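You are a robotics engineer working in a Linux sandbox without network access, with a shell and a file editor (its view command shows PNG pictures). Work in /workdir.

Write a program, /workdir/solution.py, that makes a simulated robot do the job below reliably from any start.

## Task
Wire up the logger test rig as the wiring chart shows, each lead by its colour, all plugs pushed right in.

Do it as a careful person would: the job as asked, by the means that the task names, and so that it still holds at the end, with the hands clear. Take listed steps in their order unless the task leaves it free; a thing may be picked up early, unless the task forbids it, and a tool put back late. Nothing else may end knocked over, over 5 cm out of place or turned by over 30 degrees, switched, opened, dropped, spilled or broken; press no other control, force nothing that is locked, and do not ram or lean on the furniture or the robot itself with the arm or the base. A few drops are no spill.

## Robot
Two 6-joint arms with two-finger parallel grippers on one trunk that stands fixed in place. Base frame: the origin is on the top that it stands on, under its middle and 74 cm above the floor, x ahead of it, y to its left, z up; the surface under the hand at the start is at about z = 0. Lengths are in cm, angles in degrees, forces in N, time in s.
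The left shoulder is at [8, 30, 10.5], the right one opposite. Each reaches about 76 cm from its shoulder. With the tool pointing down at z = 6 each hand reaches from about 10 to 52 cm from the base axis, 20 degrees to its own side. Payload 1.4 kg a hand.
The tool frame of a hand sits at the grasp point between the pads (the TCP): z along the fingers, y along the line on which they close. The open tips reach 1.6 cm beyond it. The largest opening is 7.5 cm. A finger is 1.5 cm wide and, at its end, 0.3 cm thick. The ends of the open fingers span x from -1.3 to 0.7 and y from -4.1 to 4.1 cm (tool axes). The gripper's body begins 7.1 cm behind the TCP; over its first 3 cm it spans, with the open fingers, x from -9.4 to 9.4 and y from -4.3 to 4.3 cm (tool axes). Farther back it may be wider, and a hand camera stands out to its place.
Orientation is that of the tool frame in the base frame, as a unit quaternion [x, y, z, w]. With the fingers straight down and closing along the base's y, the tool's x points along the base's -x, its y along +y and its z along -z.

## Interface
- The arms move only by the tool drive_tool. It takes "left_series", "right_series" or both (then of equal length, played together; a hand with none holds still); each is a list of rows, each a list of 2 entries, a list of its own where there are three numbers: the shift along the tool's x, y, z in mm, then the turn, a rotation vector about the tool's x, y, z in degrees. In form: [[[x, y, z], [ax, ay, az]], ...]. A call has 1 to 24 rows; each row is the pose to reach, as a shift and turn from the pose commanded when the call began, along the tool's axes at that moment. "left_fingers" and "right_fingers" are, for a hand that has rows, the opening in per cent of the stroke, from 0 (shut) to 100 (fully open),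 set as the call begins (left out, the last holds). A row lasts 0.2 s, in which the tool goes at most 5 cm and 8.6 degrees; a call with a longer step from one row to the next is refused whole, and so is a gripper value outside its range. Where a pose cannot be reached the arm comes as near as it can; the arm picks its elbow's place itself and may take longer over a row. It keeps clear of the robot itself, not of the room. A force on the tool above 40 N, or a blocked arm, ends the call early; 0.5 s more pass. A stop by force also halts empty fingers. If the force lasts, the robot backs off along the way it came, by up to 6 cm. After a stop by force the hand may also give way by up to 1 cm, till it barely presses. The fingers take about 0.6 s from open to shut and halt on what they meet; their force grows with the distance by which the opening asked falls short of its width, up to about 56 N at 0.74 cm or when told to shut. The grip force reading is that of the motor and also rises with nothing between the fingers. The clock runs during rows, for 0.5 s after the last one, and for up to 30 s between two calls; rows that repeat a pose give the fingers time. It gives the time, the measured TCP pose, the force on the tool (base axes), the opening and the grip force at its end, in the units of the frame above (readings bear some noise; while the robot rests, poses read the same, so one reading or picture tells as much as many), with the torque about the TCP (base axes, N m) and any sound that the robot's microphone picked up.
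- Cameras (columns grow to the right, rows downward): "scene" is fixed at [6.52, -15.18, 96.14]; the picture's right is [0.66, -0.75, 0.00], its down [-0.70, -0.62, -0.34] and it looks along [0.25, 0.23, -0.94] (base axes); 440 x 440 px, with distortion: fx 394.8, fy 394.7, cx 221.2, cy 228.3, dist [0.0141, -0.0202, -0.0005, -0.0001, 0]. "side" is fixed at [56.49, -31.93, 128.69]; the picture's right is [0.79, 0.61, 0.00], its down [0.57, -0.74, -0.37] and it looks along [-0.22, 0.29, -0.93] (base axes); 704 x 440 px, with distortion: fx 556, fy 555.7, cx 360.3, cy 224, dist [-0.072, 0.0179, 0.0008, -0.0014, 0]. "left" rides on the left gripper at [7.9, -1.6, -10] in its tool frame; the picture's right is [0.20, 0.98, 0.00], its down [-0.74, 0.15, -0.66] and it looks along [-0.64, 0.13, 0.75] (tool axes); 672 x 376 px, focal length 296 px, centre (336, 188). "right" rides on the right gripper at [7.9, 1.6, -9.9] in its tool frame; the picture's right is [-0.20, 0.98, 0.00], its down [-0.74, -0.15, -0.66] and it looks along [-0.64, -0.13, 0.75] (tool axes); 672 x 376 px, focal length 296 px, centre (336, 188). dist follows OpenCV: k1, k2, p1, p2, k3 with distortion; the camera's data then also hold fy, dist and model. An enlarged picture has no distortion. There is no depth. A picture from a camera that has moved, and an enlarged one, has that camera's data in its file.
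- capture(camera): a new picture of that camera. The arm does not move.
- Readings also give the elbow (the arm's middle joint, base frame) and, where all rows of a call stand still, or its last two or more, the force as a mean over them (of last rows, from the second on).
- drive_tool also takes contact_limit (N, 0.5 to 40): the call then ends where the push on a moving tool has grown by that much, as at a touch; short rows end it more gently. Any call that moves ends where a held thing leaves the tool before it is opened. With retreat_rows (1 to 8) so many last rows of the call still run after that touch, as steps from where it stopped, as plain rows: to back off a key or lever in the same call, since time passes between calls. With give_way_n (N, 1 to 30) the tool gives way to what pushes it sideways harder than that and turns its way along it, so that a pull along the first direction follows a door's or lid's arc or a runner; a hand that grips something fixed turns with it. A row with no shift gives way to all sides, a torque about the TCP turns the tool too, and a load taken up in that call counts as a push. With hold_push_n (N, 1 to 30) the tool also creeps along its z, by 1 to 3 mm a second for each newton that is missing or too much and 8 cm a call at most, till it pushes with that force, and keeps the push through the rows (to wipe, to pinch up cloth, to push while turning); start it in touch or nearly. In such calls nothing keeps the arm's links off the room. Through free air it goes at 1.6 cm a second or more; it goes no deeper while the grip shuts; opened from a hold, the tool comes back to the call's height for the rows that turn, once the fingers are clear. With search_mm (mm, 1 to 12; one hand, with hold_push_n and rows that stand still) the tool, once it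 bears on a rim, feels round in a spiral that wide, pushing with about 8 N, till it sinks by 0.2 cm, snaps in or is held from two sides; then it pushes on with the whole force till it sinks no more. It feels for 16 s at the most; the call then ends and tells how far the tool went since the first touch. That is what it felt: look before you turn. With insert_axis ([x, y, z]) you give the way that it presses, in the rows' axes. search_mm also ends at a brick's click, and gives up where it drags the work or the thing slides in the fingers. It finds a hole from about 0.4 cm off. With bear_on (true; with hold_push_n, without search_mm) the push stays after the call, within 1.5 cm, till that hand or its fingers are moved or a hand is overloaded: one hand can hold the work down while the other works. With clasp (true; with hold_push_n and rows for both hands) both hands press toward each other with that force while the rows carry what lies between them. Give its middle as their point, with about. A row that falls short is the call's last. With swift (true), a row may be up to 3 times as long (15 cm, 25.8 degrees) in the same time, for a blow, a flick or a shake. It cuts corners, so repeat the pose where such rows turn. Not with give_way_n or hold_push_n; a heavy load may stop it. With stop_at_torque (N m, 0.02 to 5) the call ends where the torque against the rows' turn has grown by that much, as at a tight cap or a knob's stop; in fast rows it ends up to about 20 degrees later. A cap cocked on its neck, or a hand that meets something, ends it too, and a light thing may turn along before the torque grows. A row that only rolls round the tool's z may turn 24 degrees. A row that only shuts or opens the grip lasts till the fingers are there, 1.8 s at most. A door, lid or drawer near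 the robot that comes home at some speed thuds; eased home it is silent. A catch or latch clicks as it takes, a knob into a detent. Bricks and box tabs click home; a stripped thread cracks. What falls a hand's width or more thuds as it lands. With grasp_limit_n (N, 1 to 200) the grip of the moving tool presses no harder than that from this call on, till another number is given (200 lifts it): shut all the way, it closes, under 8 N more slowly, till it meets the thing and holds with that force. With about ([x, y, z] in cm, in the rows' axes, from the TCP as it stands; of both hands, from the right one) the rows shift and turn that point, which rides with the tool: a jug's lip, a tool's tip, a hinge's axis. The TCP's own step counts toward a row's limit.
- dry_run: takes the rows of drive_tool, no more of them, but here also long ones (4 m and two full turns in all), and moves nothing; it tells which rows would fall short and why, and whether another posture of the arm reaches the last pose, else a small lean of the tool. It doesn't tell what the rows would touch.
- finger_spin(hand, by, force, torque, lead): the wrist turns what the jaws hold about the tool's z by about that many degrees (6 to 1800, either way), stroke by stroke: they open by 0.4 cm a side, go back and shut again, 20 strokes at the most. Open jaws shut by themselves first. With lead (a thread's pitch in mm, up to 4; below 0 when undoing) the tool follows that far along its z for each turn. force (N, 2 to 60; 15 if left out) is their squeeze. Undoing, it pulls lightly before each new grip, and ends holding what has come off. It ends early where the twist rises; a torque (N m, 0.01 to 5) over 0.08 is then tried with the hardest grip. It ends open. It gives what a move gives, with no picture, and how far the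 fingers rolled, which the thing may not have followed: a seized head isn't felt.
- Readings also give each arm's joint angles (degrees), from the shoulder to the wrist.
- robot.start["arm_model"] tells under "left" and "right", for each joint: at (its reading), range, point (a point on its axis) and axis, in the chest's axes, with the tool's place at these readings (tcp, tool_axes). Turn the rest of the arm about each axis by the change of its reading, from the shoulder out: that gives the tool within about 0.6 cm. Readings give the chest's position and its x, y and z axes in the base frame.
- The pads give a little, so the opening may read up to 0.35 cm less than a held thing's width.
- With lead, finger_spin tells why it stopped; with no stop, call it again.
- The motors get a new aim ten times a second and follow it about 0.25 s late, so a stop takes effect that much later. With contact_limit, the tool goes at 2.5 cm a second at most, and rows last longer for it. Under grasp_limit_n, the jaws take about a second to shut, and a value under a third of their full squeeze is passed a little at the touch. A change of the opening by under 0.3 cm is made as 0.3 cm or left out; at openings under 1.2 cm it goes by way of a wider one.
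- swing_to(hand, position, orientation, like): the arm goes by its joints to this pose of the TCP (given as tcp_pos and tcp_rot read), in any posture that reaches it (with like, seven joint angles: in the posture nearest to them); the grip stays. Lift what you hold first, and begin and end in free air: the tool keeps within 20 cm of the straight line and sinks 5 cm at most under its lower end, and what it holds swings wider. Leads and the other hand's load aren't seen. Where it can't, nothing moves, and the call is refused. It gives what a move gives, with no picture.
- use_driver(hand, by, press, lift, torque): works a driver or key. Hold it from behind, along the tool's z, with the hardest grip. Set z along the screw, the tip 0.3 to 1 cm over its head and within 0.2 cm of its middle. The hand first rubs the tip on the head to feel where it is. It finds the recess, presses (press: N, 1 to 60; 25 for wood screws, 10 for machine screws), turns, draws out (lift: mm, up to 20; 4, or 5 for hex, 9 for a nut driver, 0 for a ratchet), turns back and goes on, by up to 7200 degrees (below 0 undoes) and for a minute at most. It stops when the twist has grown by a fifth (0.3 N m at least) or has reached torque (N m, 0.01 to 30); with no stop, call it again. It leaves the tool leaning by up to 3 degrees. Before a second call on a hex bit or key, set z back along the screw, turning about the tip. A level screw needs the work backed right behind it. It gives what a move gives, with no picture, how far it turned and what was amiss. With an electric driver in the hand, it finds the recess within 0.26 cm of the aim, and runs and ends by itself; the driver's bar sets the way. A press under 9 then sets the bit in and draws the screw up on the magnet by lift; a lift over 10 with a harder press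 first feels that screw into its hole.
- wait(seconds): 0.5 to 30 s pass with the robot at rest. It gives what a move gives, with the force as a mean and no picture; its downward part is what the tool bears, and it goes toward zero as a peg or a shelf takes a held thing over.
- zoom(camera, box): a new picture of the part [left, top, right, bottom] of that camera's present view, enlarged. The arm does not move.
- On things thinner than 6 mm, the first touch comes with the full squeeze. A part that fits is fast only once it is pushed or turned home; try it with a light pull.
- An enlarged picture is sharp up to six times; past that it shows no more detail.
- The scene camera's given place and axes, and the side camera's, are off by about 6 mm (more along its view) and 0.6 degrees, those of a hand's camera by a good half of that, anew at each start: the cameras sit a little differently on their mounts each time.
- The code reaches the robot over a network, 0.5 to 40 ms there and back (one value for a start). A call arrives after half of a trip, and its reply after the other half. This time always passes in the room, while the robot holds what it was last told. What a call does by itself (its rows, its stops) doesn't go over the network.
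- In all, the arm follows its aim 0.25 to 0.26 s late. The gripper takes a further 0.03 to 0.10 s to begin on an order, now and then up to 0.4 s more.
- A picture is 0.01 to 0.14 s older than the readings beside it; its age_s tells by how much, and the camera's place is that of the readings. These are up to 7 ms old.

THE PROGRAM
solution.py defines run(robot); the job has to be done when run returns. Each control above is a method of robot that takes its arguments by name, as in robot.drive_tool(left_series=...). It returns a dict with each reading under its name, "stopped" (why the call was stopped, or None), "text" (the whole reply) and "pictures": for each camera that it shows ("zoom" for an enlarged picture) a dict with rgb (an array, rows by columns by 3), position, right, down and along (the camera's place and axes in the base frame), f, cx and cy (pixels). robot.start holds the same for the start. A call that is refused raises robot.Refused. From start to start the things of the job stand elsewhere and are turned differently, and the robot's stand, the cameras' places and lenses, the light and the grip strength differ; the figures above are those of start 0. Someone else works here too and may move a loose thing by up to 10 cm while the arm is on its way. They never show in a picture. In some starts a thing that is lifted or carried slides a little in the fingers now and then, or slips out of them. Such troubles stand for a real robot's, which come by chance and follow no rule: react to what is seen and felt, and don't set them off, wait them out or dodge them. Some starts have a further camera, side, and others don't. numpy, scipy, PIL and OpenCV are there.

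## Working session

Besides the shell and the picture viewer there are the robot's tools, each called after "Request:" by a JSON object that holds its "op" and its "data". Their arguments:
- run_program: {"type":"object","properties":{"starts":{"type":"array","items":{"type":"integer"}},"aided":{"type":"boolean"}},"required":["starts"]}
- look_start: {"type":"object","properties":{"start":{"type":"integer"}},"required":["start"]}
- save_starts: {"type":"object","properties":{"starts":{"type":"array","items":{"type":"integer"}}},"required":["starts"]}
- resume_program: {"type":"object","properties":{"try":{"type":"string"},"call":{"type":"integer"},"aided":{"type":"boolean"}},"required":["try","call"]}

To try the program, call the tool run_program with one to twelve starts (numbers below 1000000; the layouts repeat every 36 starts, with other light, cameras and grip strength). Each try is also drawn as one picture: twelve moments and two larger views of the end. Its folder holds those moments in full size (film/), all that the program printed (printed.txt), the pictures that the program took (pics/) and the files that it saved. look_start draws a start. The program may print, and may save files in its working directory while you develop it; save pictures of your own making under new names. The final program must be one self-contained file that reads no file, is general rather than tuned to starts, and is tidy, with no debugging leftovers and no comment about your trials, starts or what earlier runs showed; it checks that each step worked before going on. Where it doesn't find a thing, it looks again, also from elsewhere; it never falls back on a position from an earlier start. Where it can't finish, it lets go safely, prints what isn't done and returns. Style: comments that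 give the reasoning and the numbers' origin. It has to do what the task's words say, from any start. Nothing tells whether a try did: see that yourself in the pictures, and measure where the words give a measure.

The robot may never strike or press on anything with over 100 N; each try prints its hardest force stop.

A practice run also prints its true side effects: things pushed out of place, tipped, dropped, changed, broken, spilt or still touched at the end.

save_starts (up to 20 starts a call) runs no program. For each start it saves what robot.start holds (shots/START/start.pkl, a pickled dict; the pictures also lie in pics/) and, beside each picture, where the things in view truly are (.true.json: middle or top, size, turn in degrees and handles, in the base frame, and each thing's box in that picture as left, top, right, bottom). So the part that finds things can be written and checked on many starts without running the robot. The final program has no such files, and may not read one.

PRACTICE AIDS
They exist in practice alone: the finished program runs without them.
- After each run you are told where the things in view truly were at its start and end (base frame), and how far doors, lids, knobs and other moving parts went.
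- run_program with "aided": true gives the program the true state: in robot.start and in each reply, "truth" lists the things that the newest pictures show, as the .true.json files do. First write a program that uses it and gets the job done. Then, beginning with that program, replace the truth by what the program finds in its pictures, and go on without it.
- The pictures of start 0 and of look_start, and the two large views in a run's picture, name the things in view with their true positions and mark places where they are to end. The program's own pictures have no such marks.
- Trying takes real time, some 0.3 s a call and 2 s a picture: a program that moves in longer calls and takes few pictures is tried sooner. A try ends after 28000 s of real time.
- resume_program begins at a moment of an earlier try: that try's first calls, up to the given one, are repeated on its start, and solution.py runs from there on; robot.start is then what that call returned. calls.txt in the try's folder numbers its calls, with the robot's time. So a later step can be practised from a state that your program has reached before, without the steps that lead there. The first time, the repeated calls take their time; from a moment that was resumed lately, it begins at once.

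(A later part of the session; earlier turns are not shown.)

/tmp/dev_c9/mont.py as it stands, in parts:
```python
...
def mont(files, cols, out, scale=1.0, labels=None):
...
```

Request:
{"op": "run_program", "data": {"starts": [320,321,322,323,324,325,326,327,328,329,330,331]}}

```text
start 320: the program ran to its end; ended at 919 s after 870 calls; force stops 0; side effects: none; picture: runs/051_start320/film.png
truly, at the start (base frame, cm): red patch lead middle [19.0, 34.8, 0.3]; red patch plug middle [29.4, 34.8, 0.6], turned -101.0 degrees; red patch plug middle [28.7, 30.9, 0.6], turned -101.0 degrees; black patch lead middle [21.1, 11.9, 0.3]; black patch plug middle [30.3, 17.0, 0.6], turned -72.0 degrees; black patch plug middle [31.5, 13.2, 0.6], turned -74.0 degrees; blue patch lead middle [32.0, 45.6, 0.3]; blue patch plug middle [41.8, 49.5, 0.6], turned -79.0 degrees; blue patch plug middle [42.5, 45.5, 0.6], turned -79.0 degrees; yellow patch lead middle [21.1, 23.7, 0.3]; yellow patch plug middle [31.3, 26.0, 0.6], turned -88.0 degrees; yellow patch plug middle [31.5, 22.0, 0.6], turned -88.0 degrees; green patch lead middle [23.8, -18.1, 0.3]; green patch plug middle [32.6, -12.4, 0.6], turned -68.0 degrees; green patch plug middle [34.1, -16.1, 0.6], turned -68.0 degrees; orange patch lead middle [22.7, 7.1, 0.3]
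truly, at the end (base frame, cm): red patch lead middle [28.7, 28.3, 2.4]; red patch plug middle [37.6, 37.5, 4.6], turned -90.0 degrees; red patch plug middle [37.6, 19.2, 4.6], turned -90.0 degrees; black patch lead middle [33.0, 20.7, 4.0]; black patch plug middle [37.6, 15.7, 4.6], turned -90.0 degrees; black patch plug middle [37.6, 34.1, 4.6], turned -89.0 degrees; blue patch lead middle [29.4, 20.4, 3.3]; blue patch plug middle [37.6, 12.4, 4.6], turned -90.0 degrees; blue patch plug middle [37.6, 28.3, 4.6], turned -90.0 degrees; yellow patch lead middle [28.5, 16.9, 2.7]; yellow patch plug middle [37.6, 24.9, 4.6], turned -90.0 degrees; yellow patch plug middle [37.6, 9.0, 4.6], turned -90.0 degrees; green patch lead middle [28.3, -3.4, 2.9]; green patch plug middle [37.6, 5.5, 4.6], turned -90.0 degrees; green patch plug middle [37.7, -10.5, 4.6], turned -90.0 degrees; orange patch lead middle [33.1, 3.4, 4.2]
All 14 plugs are right in.

start 321: the program ran to its end; ended at 917 s after 878 calls; force stops 0; side effects: lg spacer was pushed out of place; picture: runs/051_start321/film.png
truly, at the start (base frame, cm): red patch lead middle [19.8, 18.1, 0.5]; red patch plug middle [29.8, 20.1, 0.6], turned 105.0 degrees; red patch plug middle [29.7, 16.6, 0.6], turned 77.0 degrees; black patch lead middle [20.9, 0.6, 0.3]; black patch plug middle [31.4, 1.2, 0.6], turned -98.0 degrees; black patch plug middle [30.9, -2.8, 0.6], turned -98.0 degrees; blue patch lead middle [21.8, 25.3, 0.3]; blue patch plug middle [32.1, 27.6, 0.6], turned -89.0 degrees; blue patch plug middle [32.2, 23.6, 0.6], turned -89.0 degrees; yellow patch lead middle [24.2, 8.0, 0.3]; yellow patch plug middle [34.3, 10.4, 0.6], turned -90.0 degrees; yellow patch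 plug middle [34.7, 6.4, 0.6], turned -88.0 degrees; green patch lead middle [19.4, -26.3, 0.3]; green patch plug middle [29.9, -26.3, 0.6], turned -101.0 degrees; green patch plug middle [29.2, -30.3, 0.6], turned -101.0 degrees; orange patch lead middle [21.0, -9.4, 0.3]
truly, at the end (base frame, cm): red patch lead middle [30.5, 13.8, 3.4]; red patch plug middle [38.1, 23.6, 4.6], turned 92.0 degrees; red patch plug middle [38.8, 5.2, 4.6], turned 91.0 degrees; black patch lead middle [30.2, 8.8, 2.7]; black patch plug middle [38.2, 20.2, 4.6], turned -87.0 degrees; black patch plug middle [38.9, 1.8, 4.6], turned -88.0 degrees; blue patch lead middle [30.6, 6.1, 3.3]; blue patch plug middle [39.0, -1.6, 4.6], turned -88.0 degrees; blue patch plug middle [38.4, 14.4, 4.6], turned -88.0 degrees; yellow patch lead middle [30.0, 4.0, 2.5]; yellow patch plug middle [38.5, 11.0, 4.6], turned -88.0 degrees; yellow patch plug middle [39.1, -5.0, 4.6], turned -89.0 degrees; green patch lead middle [31.5, -16.6, 3.1]; green patch plug middle [39.9, -24.4, 4.6], turned -88.0 degrees; green patch plug middle [39.3, -8.4, 4.6], turned -88.0 degrees; orange patch lead middle [29.7, -16.9, 2.5]
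All 14 plugs are right in.

start 322: the program ran to its end; ended at 920 s after 855 calls; force stops 0; side effects: none; picture: runs/051_start322/film.png
truly, at the start (base frame, cm): red patch lead middle [19.6, 19.0, 0.5]; red patch plug middle [30.3, 19.3, 0.6], turned -96.0 degrees; red patch plug middle [29.4, 16.2, 0.6], turned -94.0 degrees; black patch lead middle [20.3, 0.8, 0.3]; black patch plug middle [30.6, 2.9, 0.6], turned -90.0 degrees; black patch plug middle [30.7, -1.1, 0.6], turned -90.0 degrees; blue patch lead middle [19.0, 21.4, 0.3]; blue patch plug middle [26.4, 28.7, 0.6], turned -58.0 degrees; blue patch plug middle [28.8, 25.5, 0.6], turned -58.0 degrees; yellow patch lead middle [22.6, 11.1, 0.3]; yellow patch plug middle [33.0, 12.6, 0.6], turned -93.0 degrees; yellow patch plug middle [32.8, 8.6, 0.6], turned -93.0 degrees; green patch lead middle [19.3, -29.0, 0.3]; green patch plug middle [29.3, -25.8, 0.6], turned -83.0 degrees; green patch plug middle [29.8, -29.7, 0.6], turned -83.0 degrees; orange patch lead middle [21.4, -6.4, 0.3]
truly, at the end (base frame, cm): red patch lead middle [31.4, 11.1, 2.5]; red patch plug middle [39.9, 21.8, 4.6], turned -89.0 degrees; red patch plug middle [40.0, 3.4, 4.6], turned -90.0 degrees; black patch lead middle [31.0, 8.9, 2.5]; black patch plug middle [39.9, 18.4, 4.6], turned -89.0 degrees; black patch plug middle [40.0, 0.0, 4.6], turned -90.0 degrees; blue patch lead middle [31.9, 4.5, 3.3]; blue patch plug middle [40.0, -3.4, 4.6], turned -90.0 degrees; blue patch plug middle [40.0, 12.6, 4.6], turned -89.0 degrees; yellow patch lead middle [32.6, 2.0, 2.9]; yellow patch plug middle [40.1, -6.7, 4.6], turned -90.0 degrees; yellow patch plug middle [40.0, 9.2, 4.6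], turned -90.0 degrees; green patch lead middle [30.9, -19.3, 2.7]; green patch plug middle [40.1, -10.2, 4.6], turned -89.0 degrees; green patch plug middle [40.1, -26.2, 4.6], turned -90.0 degrees; orange patch lead middle [30.1, -18.3, 2.8]
Setback with blue: a pose was out of reach
All 14 plugs are right in.

start 323: the program ran to its end; ended at 937 s after 885 calls; force stops 0; side effects: none; picture: runs/051_start323/film.png
truly, at the start (base frame, cm): red patch lead middle [26.8, 9.3, 0.3]; red patch plug middle [36.8, 12.6, 0.6], turned -83.0 degrees; red patch plug middle [37.3, 8.6, 0.6], turned -83.0 degrees; black patch lead middle [28.4, -3.9, 0.3]; black patch plug middle [38.7, -2.2, 0.6], turned -92.0 degrees; black patch plug middle [38.6, -6.2, 0.6], turned -92.0 degrees; blue patch lead middle [26.2, 17.6, 0.3]; blue patch plug middle [35.0, 23.3, 0.6], turned -68.0 degrees; blue patch plug middle [36.5, 19.5, 0.6], turned -68.0 degrees; yellow patch lead middle [27.5, 2.0, 0.3]; yellow patch plug middle [37.5, 5.1, 0.6], turned -84.0 degrees; yellow patch plug middle [38.0, 1.1, 0.6], turned -84.0 degrees; green patch lead middle [30.7, -37.9, 0.3]; green patch plug middle [39.5, -32.1, 0.6], turned -67.0 degrees; green patch plug middle [41.0, -35.8, 0.6], turned -67.0 degrees; orange patch lead middle [29.6, -14.8, 0.3]
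truly, at the end (base frame, cm): red patch lead middle [35.9, 7.5, 2.4]; red patch plug middle [44.8, 16.7, 4.6], turned -90.0 degrees; red patch plug middle [44.7, -1.7, 4.6], turned -90.0 degrees; black patch lead middle [35.8, 4.0, 2.7]; black patch plug middle [44.7, 13.3, 4.6], turned -90.0 degrees; black patch plug middle [44.7, -5.1, 4.6], turned -90.0 degrees; blue patch lead middle [36.6, -0.5, 3.3]; blue patch plug middle [44.7, -8.5, 4.6], turned -90.0 degrees; blue patch plug middle [44.7, 7.5, 4.6], turned -90.0 degrees; yellow patch lead middle [35.6, -2.9, 2.3]; yellow patch plug middle [44.7, 4.1, 4.6], turned -90.0 degrees; yellow patch plug middle [44.6, -11.9, 4.6], turned -91.0 degrees; green patch lead middle [35.3, -24.3, 2.8]; green patch plug middle [44.6, -15.3, 4.6], turned -90.0 degrees; green patch plug middle [44.5, -31.3, 4.6], turned -90.0 degrees; orange patch lead middle [35.5, -23.3, 2.8]
All 14 plugs are right in.

start 324: the program ran to its end; ended at 1017 s after 984 calls; force stops 0; side effects: none; picture: runs/051_start324/film.png
truly, at the start (base frame, cm): red patch lead middle [26.1, 23.4, 0.3]; red patch plug middle [36.5, 24.6, 0.6], turned -95.0 degrees; red patch plug middle [36.2, 20.6, 0.6], turned -95.0 degrees; black patch lead middle [29.1, 7.3, 0.3]; black patch plug middle [39.5, 8.0, 0.6], turned -98.0 degrees; black patch plug middle [39.3, 4.0, 0.6], turned -99.0 degrees; blue patch lead middle [29.3, 32.4, 0.3]; blue patch plug middle [39.7, 34.4, 0.6], turned -90.0 degrees; blue patch plug middle [39.7, 30.4, 0.6], turned -90.0 degrees; yellow patch lead middle [26.5, 15.0, 0.3]; yellow patch plug middle [37.2, 16.4, 0.6], turned -87.0 degrees; yellow patch plug middle [36.3, 12.9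, 0.6], turned -92.0 degrees; green patch lead middle [26.7, -19.4, 0.3]; green patch plug middle [37.2, -20.2, 0.6], turned -105.0 degrees; green patch plug middle [36.1, -24.1, 0.6], turned -105.0 degrees; orange patch lead middle [25.7, -3.8, 0.3]
truly, at the end (base frame, cm): red patch lead middle [35.4, 21.3, 2.5]; red patch plug middle [44.6, 30.5, 4.6], turned -92.0 degrees; red patch plug middle [44.0, 12.1, 4.6], turned -92.0 degrees; black patch lead middle [35.3, 18.1, 2.4]; black patch plug middle [44.5, 27.1, 4.6], turned -92.0 degrees; black patch plug middle [43.9, 8.8, 4.6], turned -92.0 degrees; blue patch lead middle [35.9, 13.6, 3.3]; blue patch plug middle [43.8, 5.4, 4.6], turned -92.0 degrees; blue patch plug middle [44.3, 21.3, 4.6], turned -92.0 degrees; yellow patch lead middle [34.7, 10.2, 2.3]; yellow patch plug middle [44.2, 17.9, 4.6], turned -91.0 degrees; yellow patch plug middle [43.7, 1.9, 4.6], turned -91.0 degrees; green patch lead middle [35.4, -9.3, 2.8]; green patch plug middle [43.1, -17.4, 4.6], turned -92.0 degrees; green patch plug middle [43.6, -1.5, 4.6], turned -91.0 degrees; orange patch lead middle [33.7, -8.0, 2.4]
Setback with black: something holds the hand off
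All 14 plugs are right in.

start 325: the program ran to its end; ended at 1046 s after 980 calls; force stops 0; side effects: none; picture: runs/051_start325/film.png
truly, at the start (base frame, cm): red patch lead middle [19.5, 20.0, 0.3]; red patch plug middle [29.9, 19.1, 0.6], turned -106.0 degrees; red patch plug middle [28.8, 15.3, 0.6], turned -106.0 degrees; black patch lead middle [22.6, 1.3, 0.4]; black patch plug middle [33.1, 2.1, 0.6], turned -92.0 degrees; black patch plug middle [32.7, -1.8, 0.6], turned -98.0 degrees; blue patch lead middle [23.7, 30.2, 0.3]; blue patch plug middle [34.2, 29.3, 0.6], turned -106.0 degrees; blue patch plug middle [33.1, 25.5, 0.6], turned -106.0 degrees; yellow patch lead middle [19.3, 6.0, 0.4]; yellow patch plug middle [28.8, 10.5, 0.6], turned -74.0 degrees; yellow patch plug middle [29.7, 6.6, 0.6], turned -79.0 degrees; green patch lead middle [22.3, -33.7, 0.3]; green patch plug middle [30.1, -27.0, 0.6], turned -54.0 degrees; green patch plug middle [32.4, -30.2, 0.6], turned -54.0 degrees; orange patch lead middle [19.9, -9.8, 0.3]
truly, at the end (base frame, cm): red patch lead middle [31.1, 17.2, 2.7]; red patch plug middle [40.1, 26.4, 4.6], turned -90.0 degrees; red patch plug middle [40.1, 8.0, 4.6], turned -90.0 degrees; black patch lead middle [34.3, 12.1, 4.5]; black patch plug middle [40.1, 4.6, 4.6], turned -90.0 degrees; black patch plug middle [40.1, 23.0, 4.6], turned -91.0 degrees; blue patch lead middle [32.8, 9.6, 2.5]; blue patch plug middle [40.1, 1.2, 4.6], turned -90.0 degrees; blue patch plug middle [40.1, 17.2, 4.6], turned -90.0 degrees; yellow patch lead middle [33.2, 8.3, 3.1]; yellow patch plug middle [40.1, 13.8, 4.6], turned -90.0 degrees; yellow patch plug middle [40.0, -2.2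, 4.6], turned -91.0 degrees; green patch lead middle [31.4, -14.1, 3.8]; green patch plug middle [40.0, -21.6, 4.6], turned -90.0 degrees; green patch plug middle [40.0, -5.6, 4.6], turned -90.0 degrees; orange patch lead middle [30.2, -12.7, 2.5]
Setback with yellow: a lead has caught on the pin
All 14 plugs are right in.

start 326: the program ran to its end; ended at 1118 s after 1021 calls; force stops 0; side effects: none; picture: runs/051_start326/film.png
truly, at the start (base frame, cm): red patch lead middle [21.3, 16.9, 0.3]; red patch plug middle [31.8, 17.4, 0.6], turned -97.0 degrees; red patch plug middle [31.4, 14.6, 0.6], turned -94.0 degrees; black patch lead middle [19.2, 0.7, 0.3]; black patch plug middle [29.5, 2.8, 0.6], turned -90.0 degrees; black patch plug middle [29.6, -1.2, 0.6], turned -90.0 degrees; blue patch lead middle [20.0, 20.8, 0.3]; blue patch plug middle [28.9, 26.4, 0.6], turned -67.0 degrees; blue patch plug middle [30.4, 22.7, 0.6], turned -68.0 degrees; yellow patch lead middle [22.1, 8.5, 0.3]; yellow patch plug middle [32.2, 10.4, 0.6], turned -91.0 degrees; yellow patch plug middle [32.6, 6.5, 0.6], turned -93.0 degrees; green patch lead middle [21.7, -29.6, 1.1]; green patch plug middle [31.5, -25.6, 0.6], turned -70.0 degrees; green patch plug middle [31.8, -29.0, 0.6], turned -82.0 degrees; orange patch lead middle [20.3, -10.8, 0.3]
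truly, at the end (base frame, cm): red patch lead middle [30.0, 10.4, 3.1]; red patch plug middle [37.4, 21.6, 4.6], turned -86.0 degrees; red patch plug middle [38.6, 3.2, 4.6], turned -86.0 degrees; black patch lead middle [31.4, 5.2, 3.2]; black patch plug middle [37.6, 18.2, 4.6], turned -86.0 degrees; black patch plug middle [38.8, -0.1, 4.6], turned -86.0 degrees; blue patch lead middle [29.7, 5.4, 3.7]; blue patch plug middle [39.0, -3.5, 4.6], turned -86.0 degrees; blue patch plug middle [38.0, 12.4, 4.6], turned -86.0 degrees; yellow patch lead middle [29.6, 1.1, 2.4]; yellow patch plug middle [38.2, 9.0, 4.6], turned -86.0 degrees; yellow patch plug middle [39.3, -6.9, 4.6], turned -87.0 degrees; green patch lead middle [30.8, -20.0, 3.0]; green patch plug middle [39.5, -10.3, 4.6], turned -86.0 degrees; green patch plug middle [40.5, -26.3, 4.6], turned -86.0 degrees; orange patch lead middle [30.0, -19.1, 3.1]
Setback with black: the plug is not seen clearly in the fingers
Setback with black: the plug is not seen clearly in the fingers
All 14 plugs are right in.

start 327: the program ran to its end; ended at 914 s after 864 calls; force stops 0; side effects: none; picture: runs/051_start327/film.png
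truly, at the start (base frame, cm): red patch lead middle [15.6, 13.5, 0.3]; red patch plug middle [25.3, 17.4, 0.6], turned -79.0 degrees; red patch plug middle [26.1, 13.4, 0.6], turned -79.0 degrees; black patch lead middle [26.1, -2.7, 0.3]; black patch plug middle [35.9, 1.1, 0.6], turned -80.0 degrees; black patch plug middle [36.6, -2.8, 0.6], turned -80.0 degrees; blue patch lead middle [23.2, 29.4, 0.3]; blue patch plug middle [33.3, 26.4, 0.6], turned -118.0 degrees; blue patch plug middle [31.4, 22.9, 0.6], turned -118.0 degrees; yellow patch lead middle [24.4, 10.6, 0.3]; yellow patch plug middle [35.1, 12.1, 0.6], turned -112.0 degrees; yellow patch plug middle [33.6, 8.4, 0.6], turned -112.0 degrees; green patch lead middle [17.8, -26.6, 0.3]; green patch plug middle [27.5, -22.5, 0.6], turned -78.0 degrees; green patch plug middle [28.3, -26.4, 0.6], turned -78.0 degrees; orange patch lead middle [23.4, -10.6, 0.3]
truly, at the end (base frame, cm): red patch lead middle [31.6, 15.4, 2.5]; red patch plug middle [40.4, 24.8, 4.6], turned -89.0 degrees; red patch plug middle [40.6, 6.4, 4.6], turned -90.0 degrees; black patch lead middle [31.6, 11.4, 3.0]; black patch plug middle [40.5, 21.4, 4.6], turned -90.0 degrees; black patch plug middle [40.6, 3.0, 4.6], turned -90.0 degrees; blue patch lead middle [32.5, 7.5, 3.4]; blue patch plug middle [40.6, -0.4, 4.6], turned -90.0 degrees; blue patch plug middle [40.5, 15.6, 4.6], turned -89.0 degrees; yellow patch lead middle [31.6, 3.3, 2.3]; yellow patch plug middle [40.5, 12.2, 4.6], turned -89.0 degrees; yellow patch plug middle [40.7, -3.8, 4.6], turned -90.0 degrees; green patch lead middle [31.4, -15.6, 2.7]; green patch plug middle [40.7, -7.2, 4.6], turned -89.0 degrees; green patch plug middle [40.8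, -23.2, 4.6], turned -90.0 degrees; orange patch lead middle [30.9, -15.9, 2.6]
All 14 plugs are right in.

start 328: the program ran to its end; ended at 866 s after 839 calls; force stops 0; side effects: none; picture: runs/051_start328/film.png
truly, at the start (base frame, cm): red patch lead middle [14.6, 13.5, 0.3]; red patch plug middle [24.7, 16.5, 0.6], turned -85.0 degrees; red patch plug middle [25.0, 12.5, 0.6], turned -85.0 degrees; black patch lead middle [26.6, 0.8, 0.3]; black patch plug middle [37.0, 2.3, 0.6], turned -93.0 degrees; black patch plug middle [36.8, -1.7, 0.6], turned -93.0 degrees; blue patch lead middle [19.6, 28.0, 0.3]; blue patch plug middle [30.1, 28.1, 0.6], turned -100.0 degrees; blue patch plug middle [29.4, 24.2, 0.6], turned -100.0 degrees; yellow patch lead middle [26.6, 10.9, 0.3]; yellow patch plug middle [36.6, 14.7, 0.6], turned -99.0 degrees; yellow patch plug middle [36.0, 10.7, 0.6], turned -99.0 degrees; green patch lead middle [18.5, -26.4, 0.3]; green patch plug middle [28.5, -23.2, 0.6], turned -83.0 degrees; green patch plug middle [29.0, -27.2, 0.6], turned -83.0 degrees; orange patch lead middle [23.8, -6.1, 0.3]
truly, at the end (base frame, cm): red patch lead middle [31.4, 20.2, 3.4]; red patch plug middle [40.5, 30.1, 4.6], turned -89.0 degrees; red patch plug middle [40.5, 11.7, 4.6], turned -90.0 degrees; black patch lead middle [34.0, 16.7, 3.7]; black patch plug middle [40.6, 8.3, 4.6], turned -90.0 degrees; black patch plug middle [40.5, 26.7, 4.6], turned -89.0 degrees; blue patch lead middle [32.0, 13.1, 4.1]; blue patch plug middle [40.6, 4.9, 4.6], turned -90.0 degrees; blue patch plug middle [40.5, 20.9, 4.6], turned -89.0 degrees; yellow patch lead middle [33.7, 11.6, 3.1]; yellow patch plug middle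 [40.5, 17.5, 4.6], turned -90.0 degrees; yellow patch plug middle [40.6, 1.5, 4.6], turned -90.0 degrees; green patch lead middle [32.6, -9.8, 3.5]; green patch plug middle [40.6, -17.9, 4.6], turned -90.0 degrees; green patch plug middle [40.6, -1.9, 4.6], turned -90.0 degrees; orange patch lead middle [30.7, -9.9, 2.4]
All 14 plugs are right in.

start 329: the program ran to its end; ended at 879 s after 865 calls; force stops 0; side effects: none; picture: runs/051_start329/film.png
truly, at the start (base frame, cm): red patch lead middle [29.8, 14.2, 0.3]; red patch plug middle [40.3, 14.2, 0.6], turned -101.0 degrees; red patch plug middle [39.6, 10.3, 0.6], turned -101.0 degrees; black patch lead middle [26.4, -6.8, 0.3]; black patch plug middle [36.5, -3.8, 0.6], turned -85.0 degrees; black patch plug middle [36.8, -7.8, 0.6], turned -85.0 degrees; blue patch lead middle [26.4, 24.3, 0.3]; blue patch plug middle [36.9, 24.7, 0.6], turned -99.0 degrees; blue patch plug middle [36.3, 20.7, 0.6], turned -99.0 degrees; yellow patch lead middle [31.2, 3.7, 0.3]; yellow patch plug middle [41.7, 4.2, 0.6], turned -99.0 degrees; yellow patch plug middle [41.1, 0.2, 0.6], turned -99.0 degrees; green patch lead middle [30.6, -34.8, 0.3]; green patch plug middle [40.5, -31.1, 0.6], turned -81.0 degrees; green patch plug middle [41.1, -35.1, 0.6], turned -81.0 degrees; orange patch lead middle [30.4, -15.7, 0.3]
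truly, at the end (base frame, cm): red patch lead middle [36.9, 10.9, 2.7]; red patch plug middle [45.8, 19.5, 4.6], turned -90.0 degrees; red patch plug middle [45.7, 1.1, 4.6], turned -91.0 degrees; black patch lead middle [38.8, 7.0, 3.4]; black patch plug middle [45.6, -2.3, 4.6], turned -91.0 degrees; black patch plug middle [45.8, 16.1, 4.6], turned -90.0 degrees; blue patch lead middle [37.3, 2.6, 4.2]; blue patch plug middle [45.6, -5.7, 4.6], turned -91.0 degrees; blue patch plug middle [45.7, 10.3, 4.6], turned -90.0 degrees; yellow patch lead middle [38.5, 2.1, 3.3]; yellow patch plug middle [45.7, 6.9, 4.6], turned -91.0 degrees; yellow patch plug middle [45.5, -9.1, 4.6], turned -91.0 degrees; green patch lead middle [36.9, -20.7, 2.9]; green patch plug middle [45.4, -28.5, 4.6], turned -91.0 degrees; green patch plug middle [45.5, -12.5, 4.6], turned -90.0 degrees; orange patch lead middle [35.6, -19.4, 2.6]
All 14 plugs are right in.

start 330: the program ran to its end; ended at 1022 s after 978 calls; force stops 0; side effects: none; picture: runs/051_start330/film.png
truly, at the start (base frame, cm): red patch lead middle [26.2, 15.9, 0.3]; red patch plug middle [37.6, 18.4, 0.6], turned -83.0 degrees; red patch plug middle [35.1, 14.4, 0.6], turned -77.0 degrees; black patch lead middle [27.9, -2.7, 0.3]; black patch plug middle [37.3, 1.9, 0.6], turned -75.0 degrees; black patch plug middle [38.4, -2.0, 0.6], turned -75.0 degrees; blue patch lead middle [26.7, 29.4, 0.3]; blue patch plug middle [37.0, 31.4, 0.6], turned -90.0 degrees; blue patch plug middle [37.0, 27.4, 0.6], turned -90.0 degrees; yellow patch lead middle [27.6, 11.2, 0.4]; yellow patch plug middle [37.1, 10.5, 0.6], turned -111.0 degrees; yellow patch plug middle [38.0, 6.9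, 0.6], turned -105.0 degrees; green patch lead middle [42.1, -30.7, 0.3]; green patch plug middle [52.5, -29.1, 0.6], turned -92.0 degrees; green patch plug middle [52.4, -33.1, 0.6], turned -92.0 degrees; orange patch lead middle [28.1, -9.6, 0.3]
truly, at the end (base frame, cm): red patch lead middle [34.7, 16.9, 2.5]; red patch plug middle [43.0, 27.1, 4.6], turned -87.0 degrees; red patch plug middle [43.7, 8.8, 4.6], turned -88.0 degrees; black patch lead middle [34.5, 14.8, 2.5]; black patch plug middle [43.1, 23.7, 4.6], turned -88.0 degrees; black patch plug middle [43.8, 5.4, 4.6], turned -88.0 degrees; blue patch lead middle [35.5, 9.7, 3.3]; blue patch plug middle [43.9, 2.0, 4.6], turned -88.0 degrees; blue patch plug middle [43.3, 17.9, 4.6], turned -88.0 degrees; yellow patch lead middle [34.6, 6.4, 2.3]; yellow patch plug middle [43.5, 14.5, 4.6], turned -88.0 degrees; yellow patch plug middle [44.1, -1.4, 4.6], turned -88.0 degrees; green patch lead middle [35.8, -13.6, 3.6]; green patch plug middle [44.8, -20.8, 4.6], turned -88.0 degrees; green patch plug middle [44.2, -4.8, 4.6], turned -88.0 degrees; orange patch lead middle [34.6, -12.3, 2.6]
Setback with green: a lead has caught on the pin
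All 14 plugs are right in.

start 331: the program ran to its end; ended at 907 s after 848 calls; force stops 0; side effects: none; picture: runs/051_start331/film.png
truly, at the start (base frame, cm): red patch lead middle [22.3, 29.3, 0.3]; red patch plug middle [32.6, 28.2, 0.6], turned -104.0 degrees; red patch plug middle [31.6, 24.5, 0.6], turned -107.0 degrees; black patch lead middle [30.2, 11.2, 0.3]; black patch plug middle [40.8, 11.4, 0.6], turned -99.0 degrees; black patch plug middle [40.0, 7.4, 0.6], turned -104.0 degrees; blue patch lead middle [20.2, 34.3, 0.4]; blue patch plug middle [30.5, 36.2, 0.6], turned -89.0 degrees; blue patch plug middle [30.6, 32.3, 0.6], turned -94.0 degrees; yellow patch lead middle [29.4, 15.2, 0.3]; yellow patch plug middle [38.7, 19.6, 0.6], turned -77.0 degrees; yellow patch plug middle [40.1, 15.8, 0.6], turned -81.0 degrees; green patch lead middle [21.7, -8.6, 0.3]; green patch plug middle [32.1, -7.1, 0.6], turned -93.0 degrees; green patch plug middle [31.9, -11.1, 0.6], turned -93.0 degrees; orange patch lead middle [30.5, 0.4, 0.3]
truly, at the end (base frame, cm): red patch lead middle [36.0, 31.3, 2.4]; red patch plug middle [44.7, 40.7, 4.6], turned -89.0 degrees; red patch plug middle [44.9, 22.3, 4.6], turned -90.0 degrees; black patch lead middle [36.6, 26.1, 3.0]; black patch plug middle [45.0, 18.9, 4.6], turned -89.0 degrees; black patch plug middle [44.8, 37.3, 4.6], turned -89.0 degrees; blue patch lead middle [35.7, 23.9, 2.4]; blue patch plug middle [44.8, 31.5, 4.6], turned -89.0 degrees; blue patch plug middle [45.0, 15.5, 4.6], turned -90.0 degrees; yellow patch lead middle [36.2, 21.6, 2.5]; yellow patch plug middle [44.9, 28.1, 4.6], turned -89.0 degrees; yellow patch plug middle [45.1, 12.1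, 4.6], turned -90.0 degrees; green patch lead middle [35.9, -0.2, 2.9]; green patch plug middle [45.1, 8.7, 4.6], turned -89.0 degrees; green patch plug middle [45.3, -7.3, 4.6], turned -89.0 degrees; orange patch lead middle [35.3, 0.6, 2.4]
All 14 plugs are right in.
```

```bash
cd /workdir/dev; ls ../runs/051_start321/film; head -3 ../runs/051_start321/calls.txt | cut -c1-200; python3 - <<'E'
import cv2,glob,numpy as np
fs=sorted(glob.glob('/workdir/runs/051_start321/film/*.png'))[:12]
I=[cv2.imread(f) for f in fs]; print(I[0].shape)
h,w=I[0].shape[:2]
T=[cv2.putText(cv2.resize(i[int(h*.55):,int(w*.35):],None,fx=1.4,fy=1.4),f.split('/')[-1],(5,20),0,.6,(0,0,255),2) for i,f in zip(I,fs)]
cv2.imwrite('v/a.png',np.vstack([np.hstack(T[k:k+4]) for k in(0,4,8)]))
E
```

```text
00_0s.png
01_45s.png
02_82s.png
03_105s.png
04_154s.png
05_215s.png
06_309s.png
07_426s.png
08_583s.png
09_683s.png
10_799s.png
11_917s.png
1 1.2 s drive_tool
2 2.5 s swing_to
3 2.5 s capture
(400, 640, 3)
```

View /workdir/runs/051_start321/film.png

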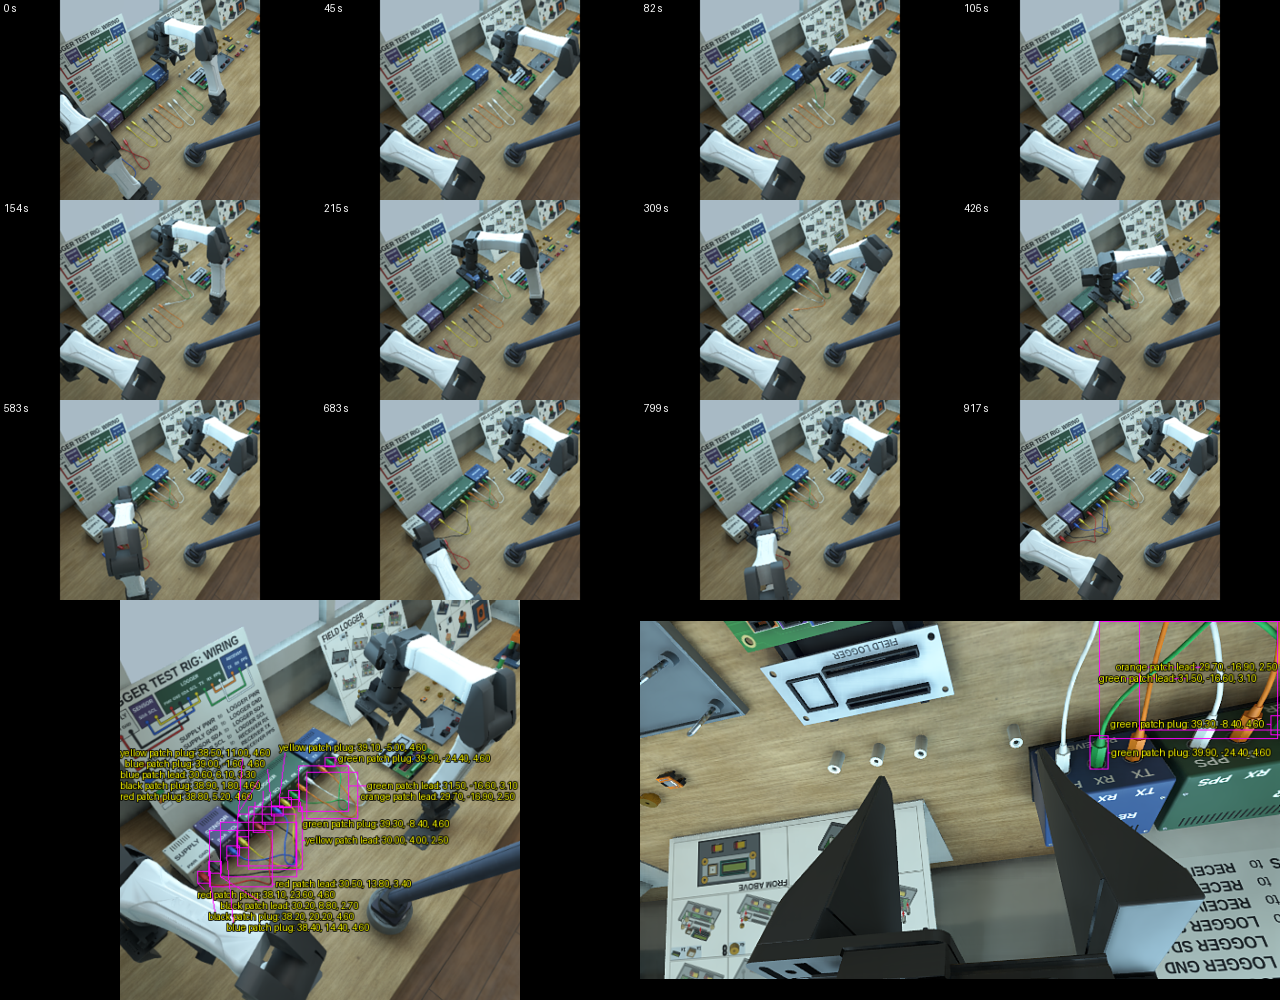

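```bash
cd /workdir/dev; cat > t_sp2.py <<'E'
import cv2,glob,numpy as np,json,sys
from mont import mont
run=sys.argv[1]; lo,hi=map(int,sys.argv[2].split(':')); c=np.array(eval(sys.argv[3])); T=[];N=[]
for f in sorted(glob.glob(f'/workdir/runs/{run}/pics/*_right.png')):
    n=int(f.split('/')[-1].split('_')[0])
    if not lo<=n<=hi: continue
    j=json.load(open(f[:-4]+'.json')); R=np.array([j['right'],j['down'],j['along']]); p=np.array(j['position'])
    K=np.array([[j['f'],0,j['cx']],[0,j['f'],j['cy']],[0,0,1]]); s=9; W,H=30*s,26*s
    q=K@R@(c-p)
    if q[2]<1 or not(0<q[0]/q[2]<672 and 0<q[1]/q[2]<376): continue
    M=K@R@np.stack([[0,-1/s,0],[-1/s,0,0],c+[13,15,0]-p],1)
    T.append(cv2.warpPerspective(cv2.imread(f),M,(W,H),flags=cv2.INTER_LINEAR|cv2.WARP_INVERSE_MAP)); N.append(n)
print(N); k=max(1,len(T)//int(sys.argv[4])+ (len(T)%int(sys.argv[4])>0)); mont(T[::k],6,'v/a.png',1,N[::k])
E
python3 t_sp2.py 051_start321 0:480 "[36,-33,0.]" 24
```

```text
[0, 22, 27, 29, 31, 34, 36, 39, 42, 45, 49, 52, 79, 94, 98, 101, 105, 108, 111, 114, 142, 155, 158, 161, 164, 168, 171, 174, 177, 203, 216, 220, 223, 226, 229, 232, 260, 272, 276, 279, 282, 285, 288, 291, 312, 315, 318, 321, 325, 367, 370, 373, 376, 379, 383, 419, 423, 426, 429, 432]
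```

View /workdir/dev/v/a.png

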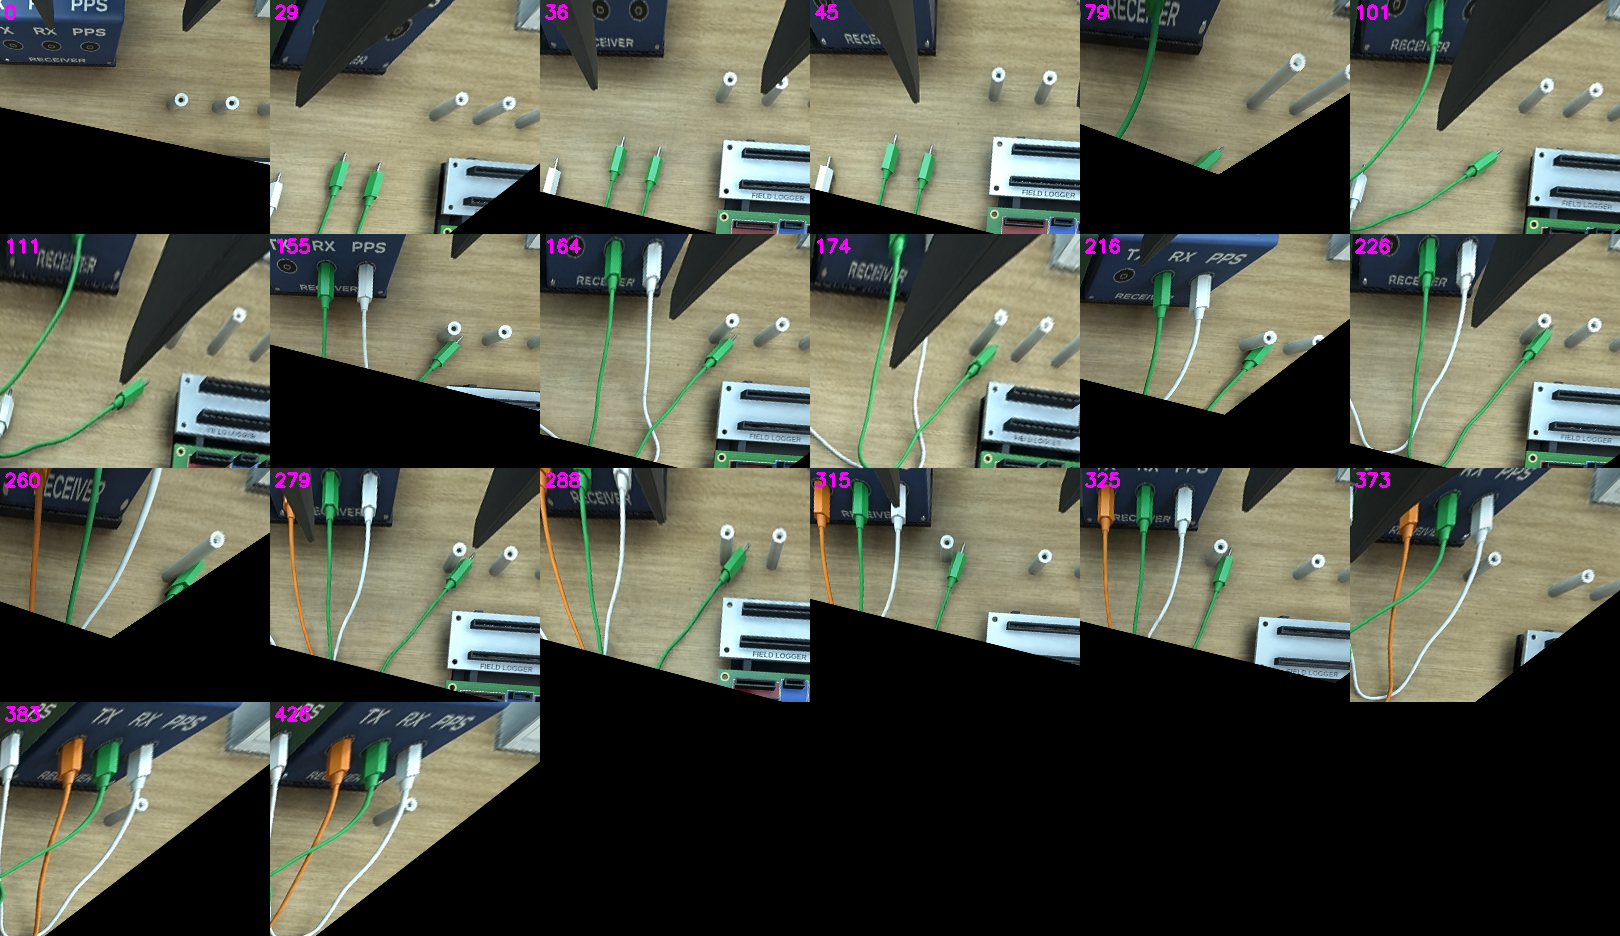

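```bash
cd /workdir; cmp solution.py dev/old/final1.py && echo same; wc -l solution.py; ls runs | tail -15
```

```text
same
1963 solution.py
050_start245
050_start246
050_start247
051_start320
051_start321
051_start322
051_start323
051_start324
051_start325
051_start326
051_start327
051_start328
051_start329
051_start330
051_start331
```

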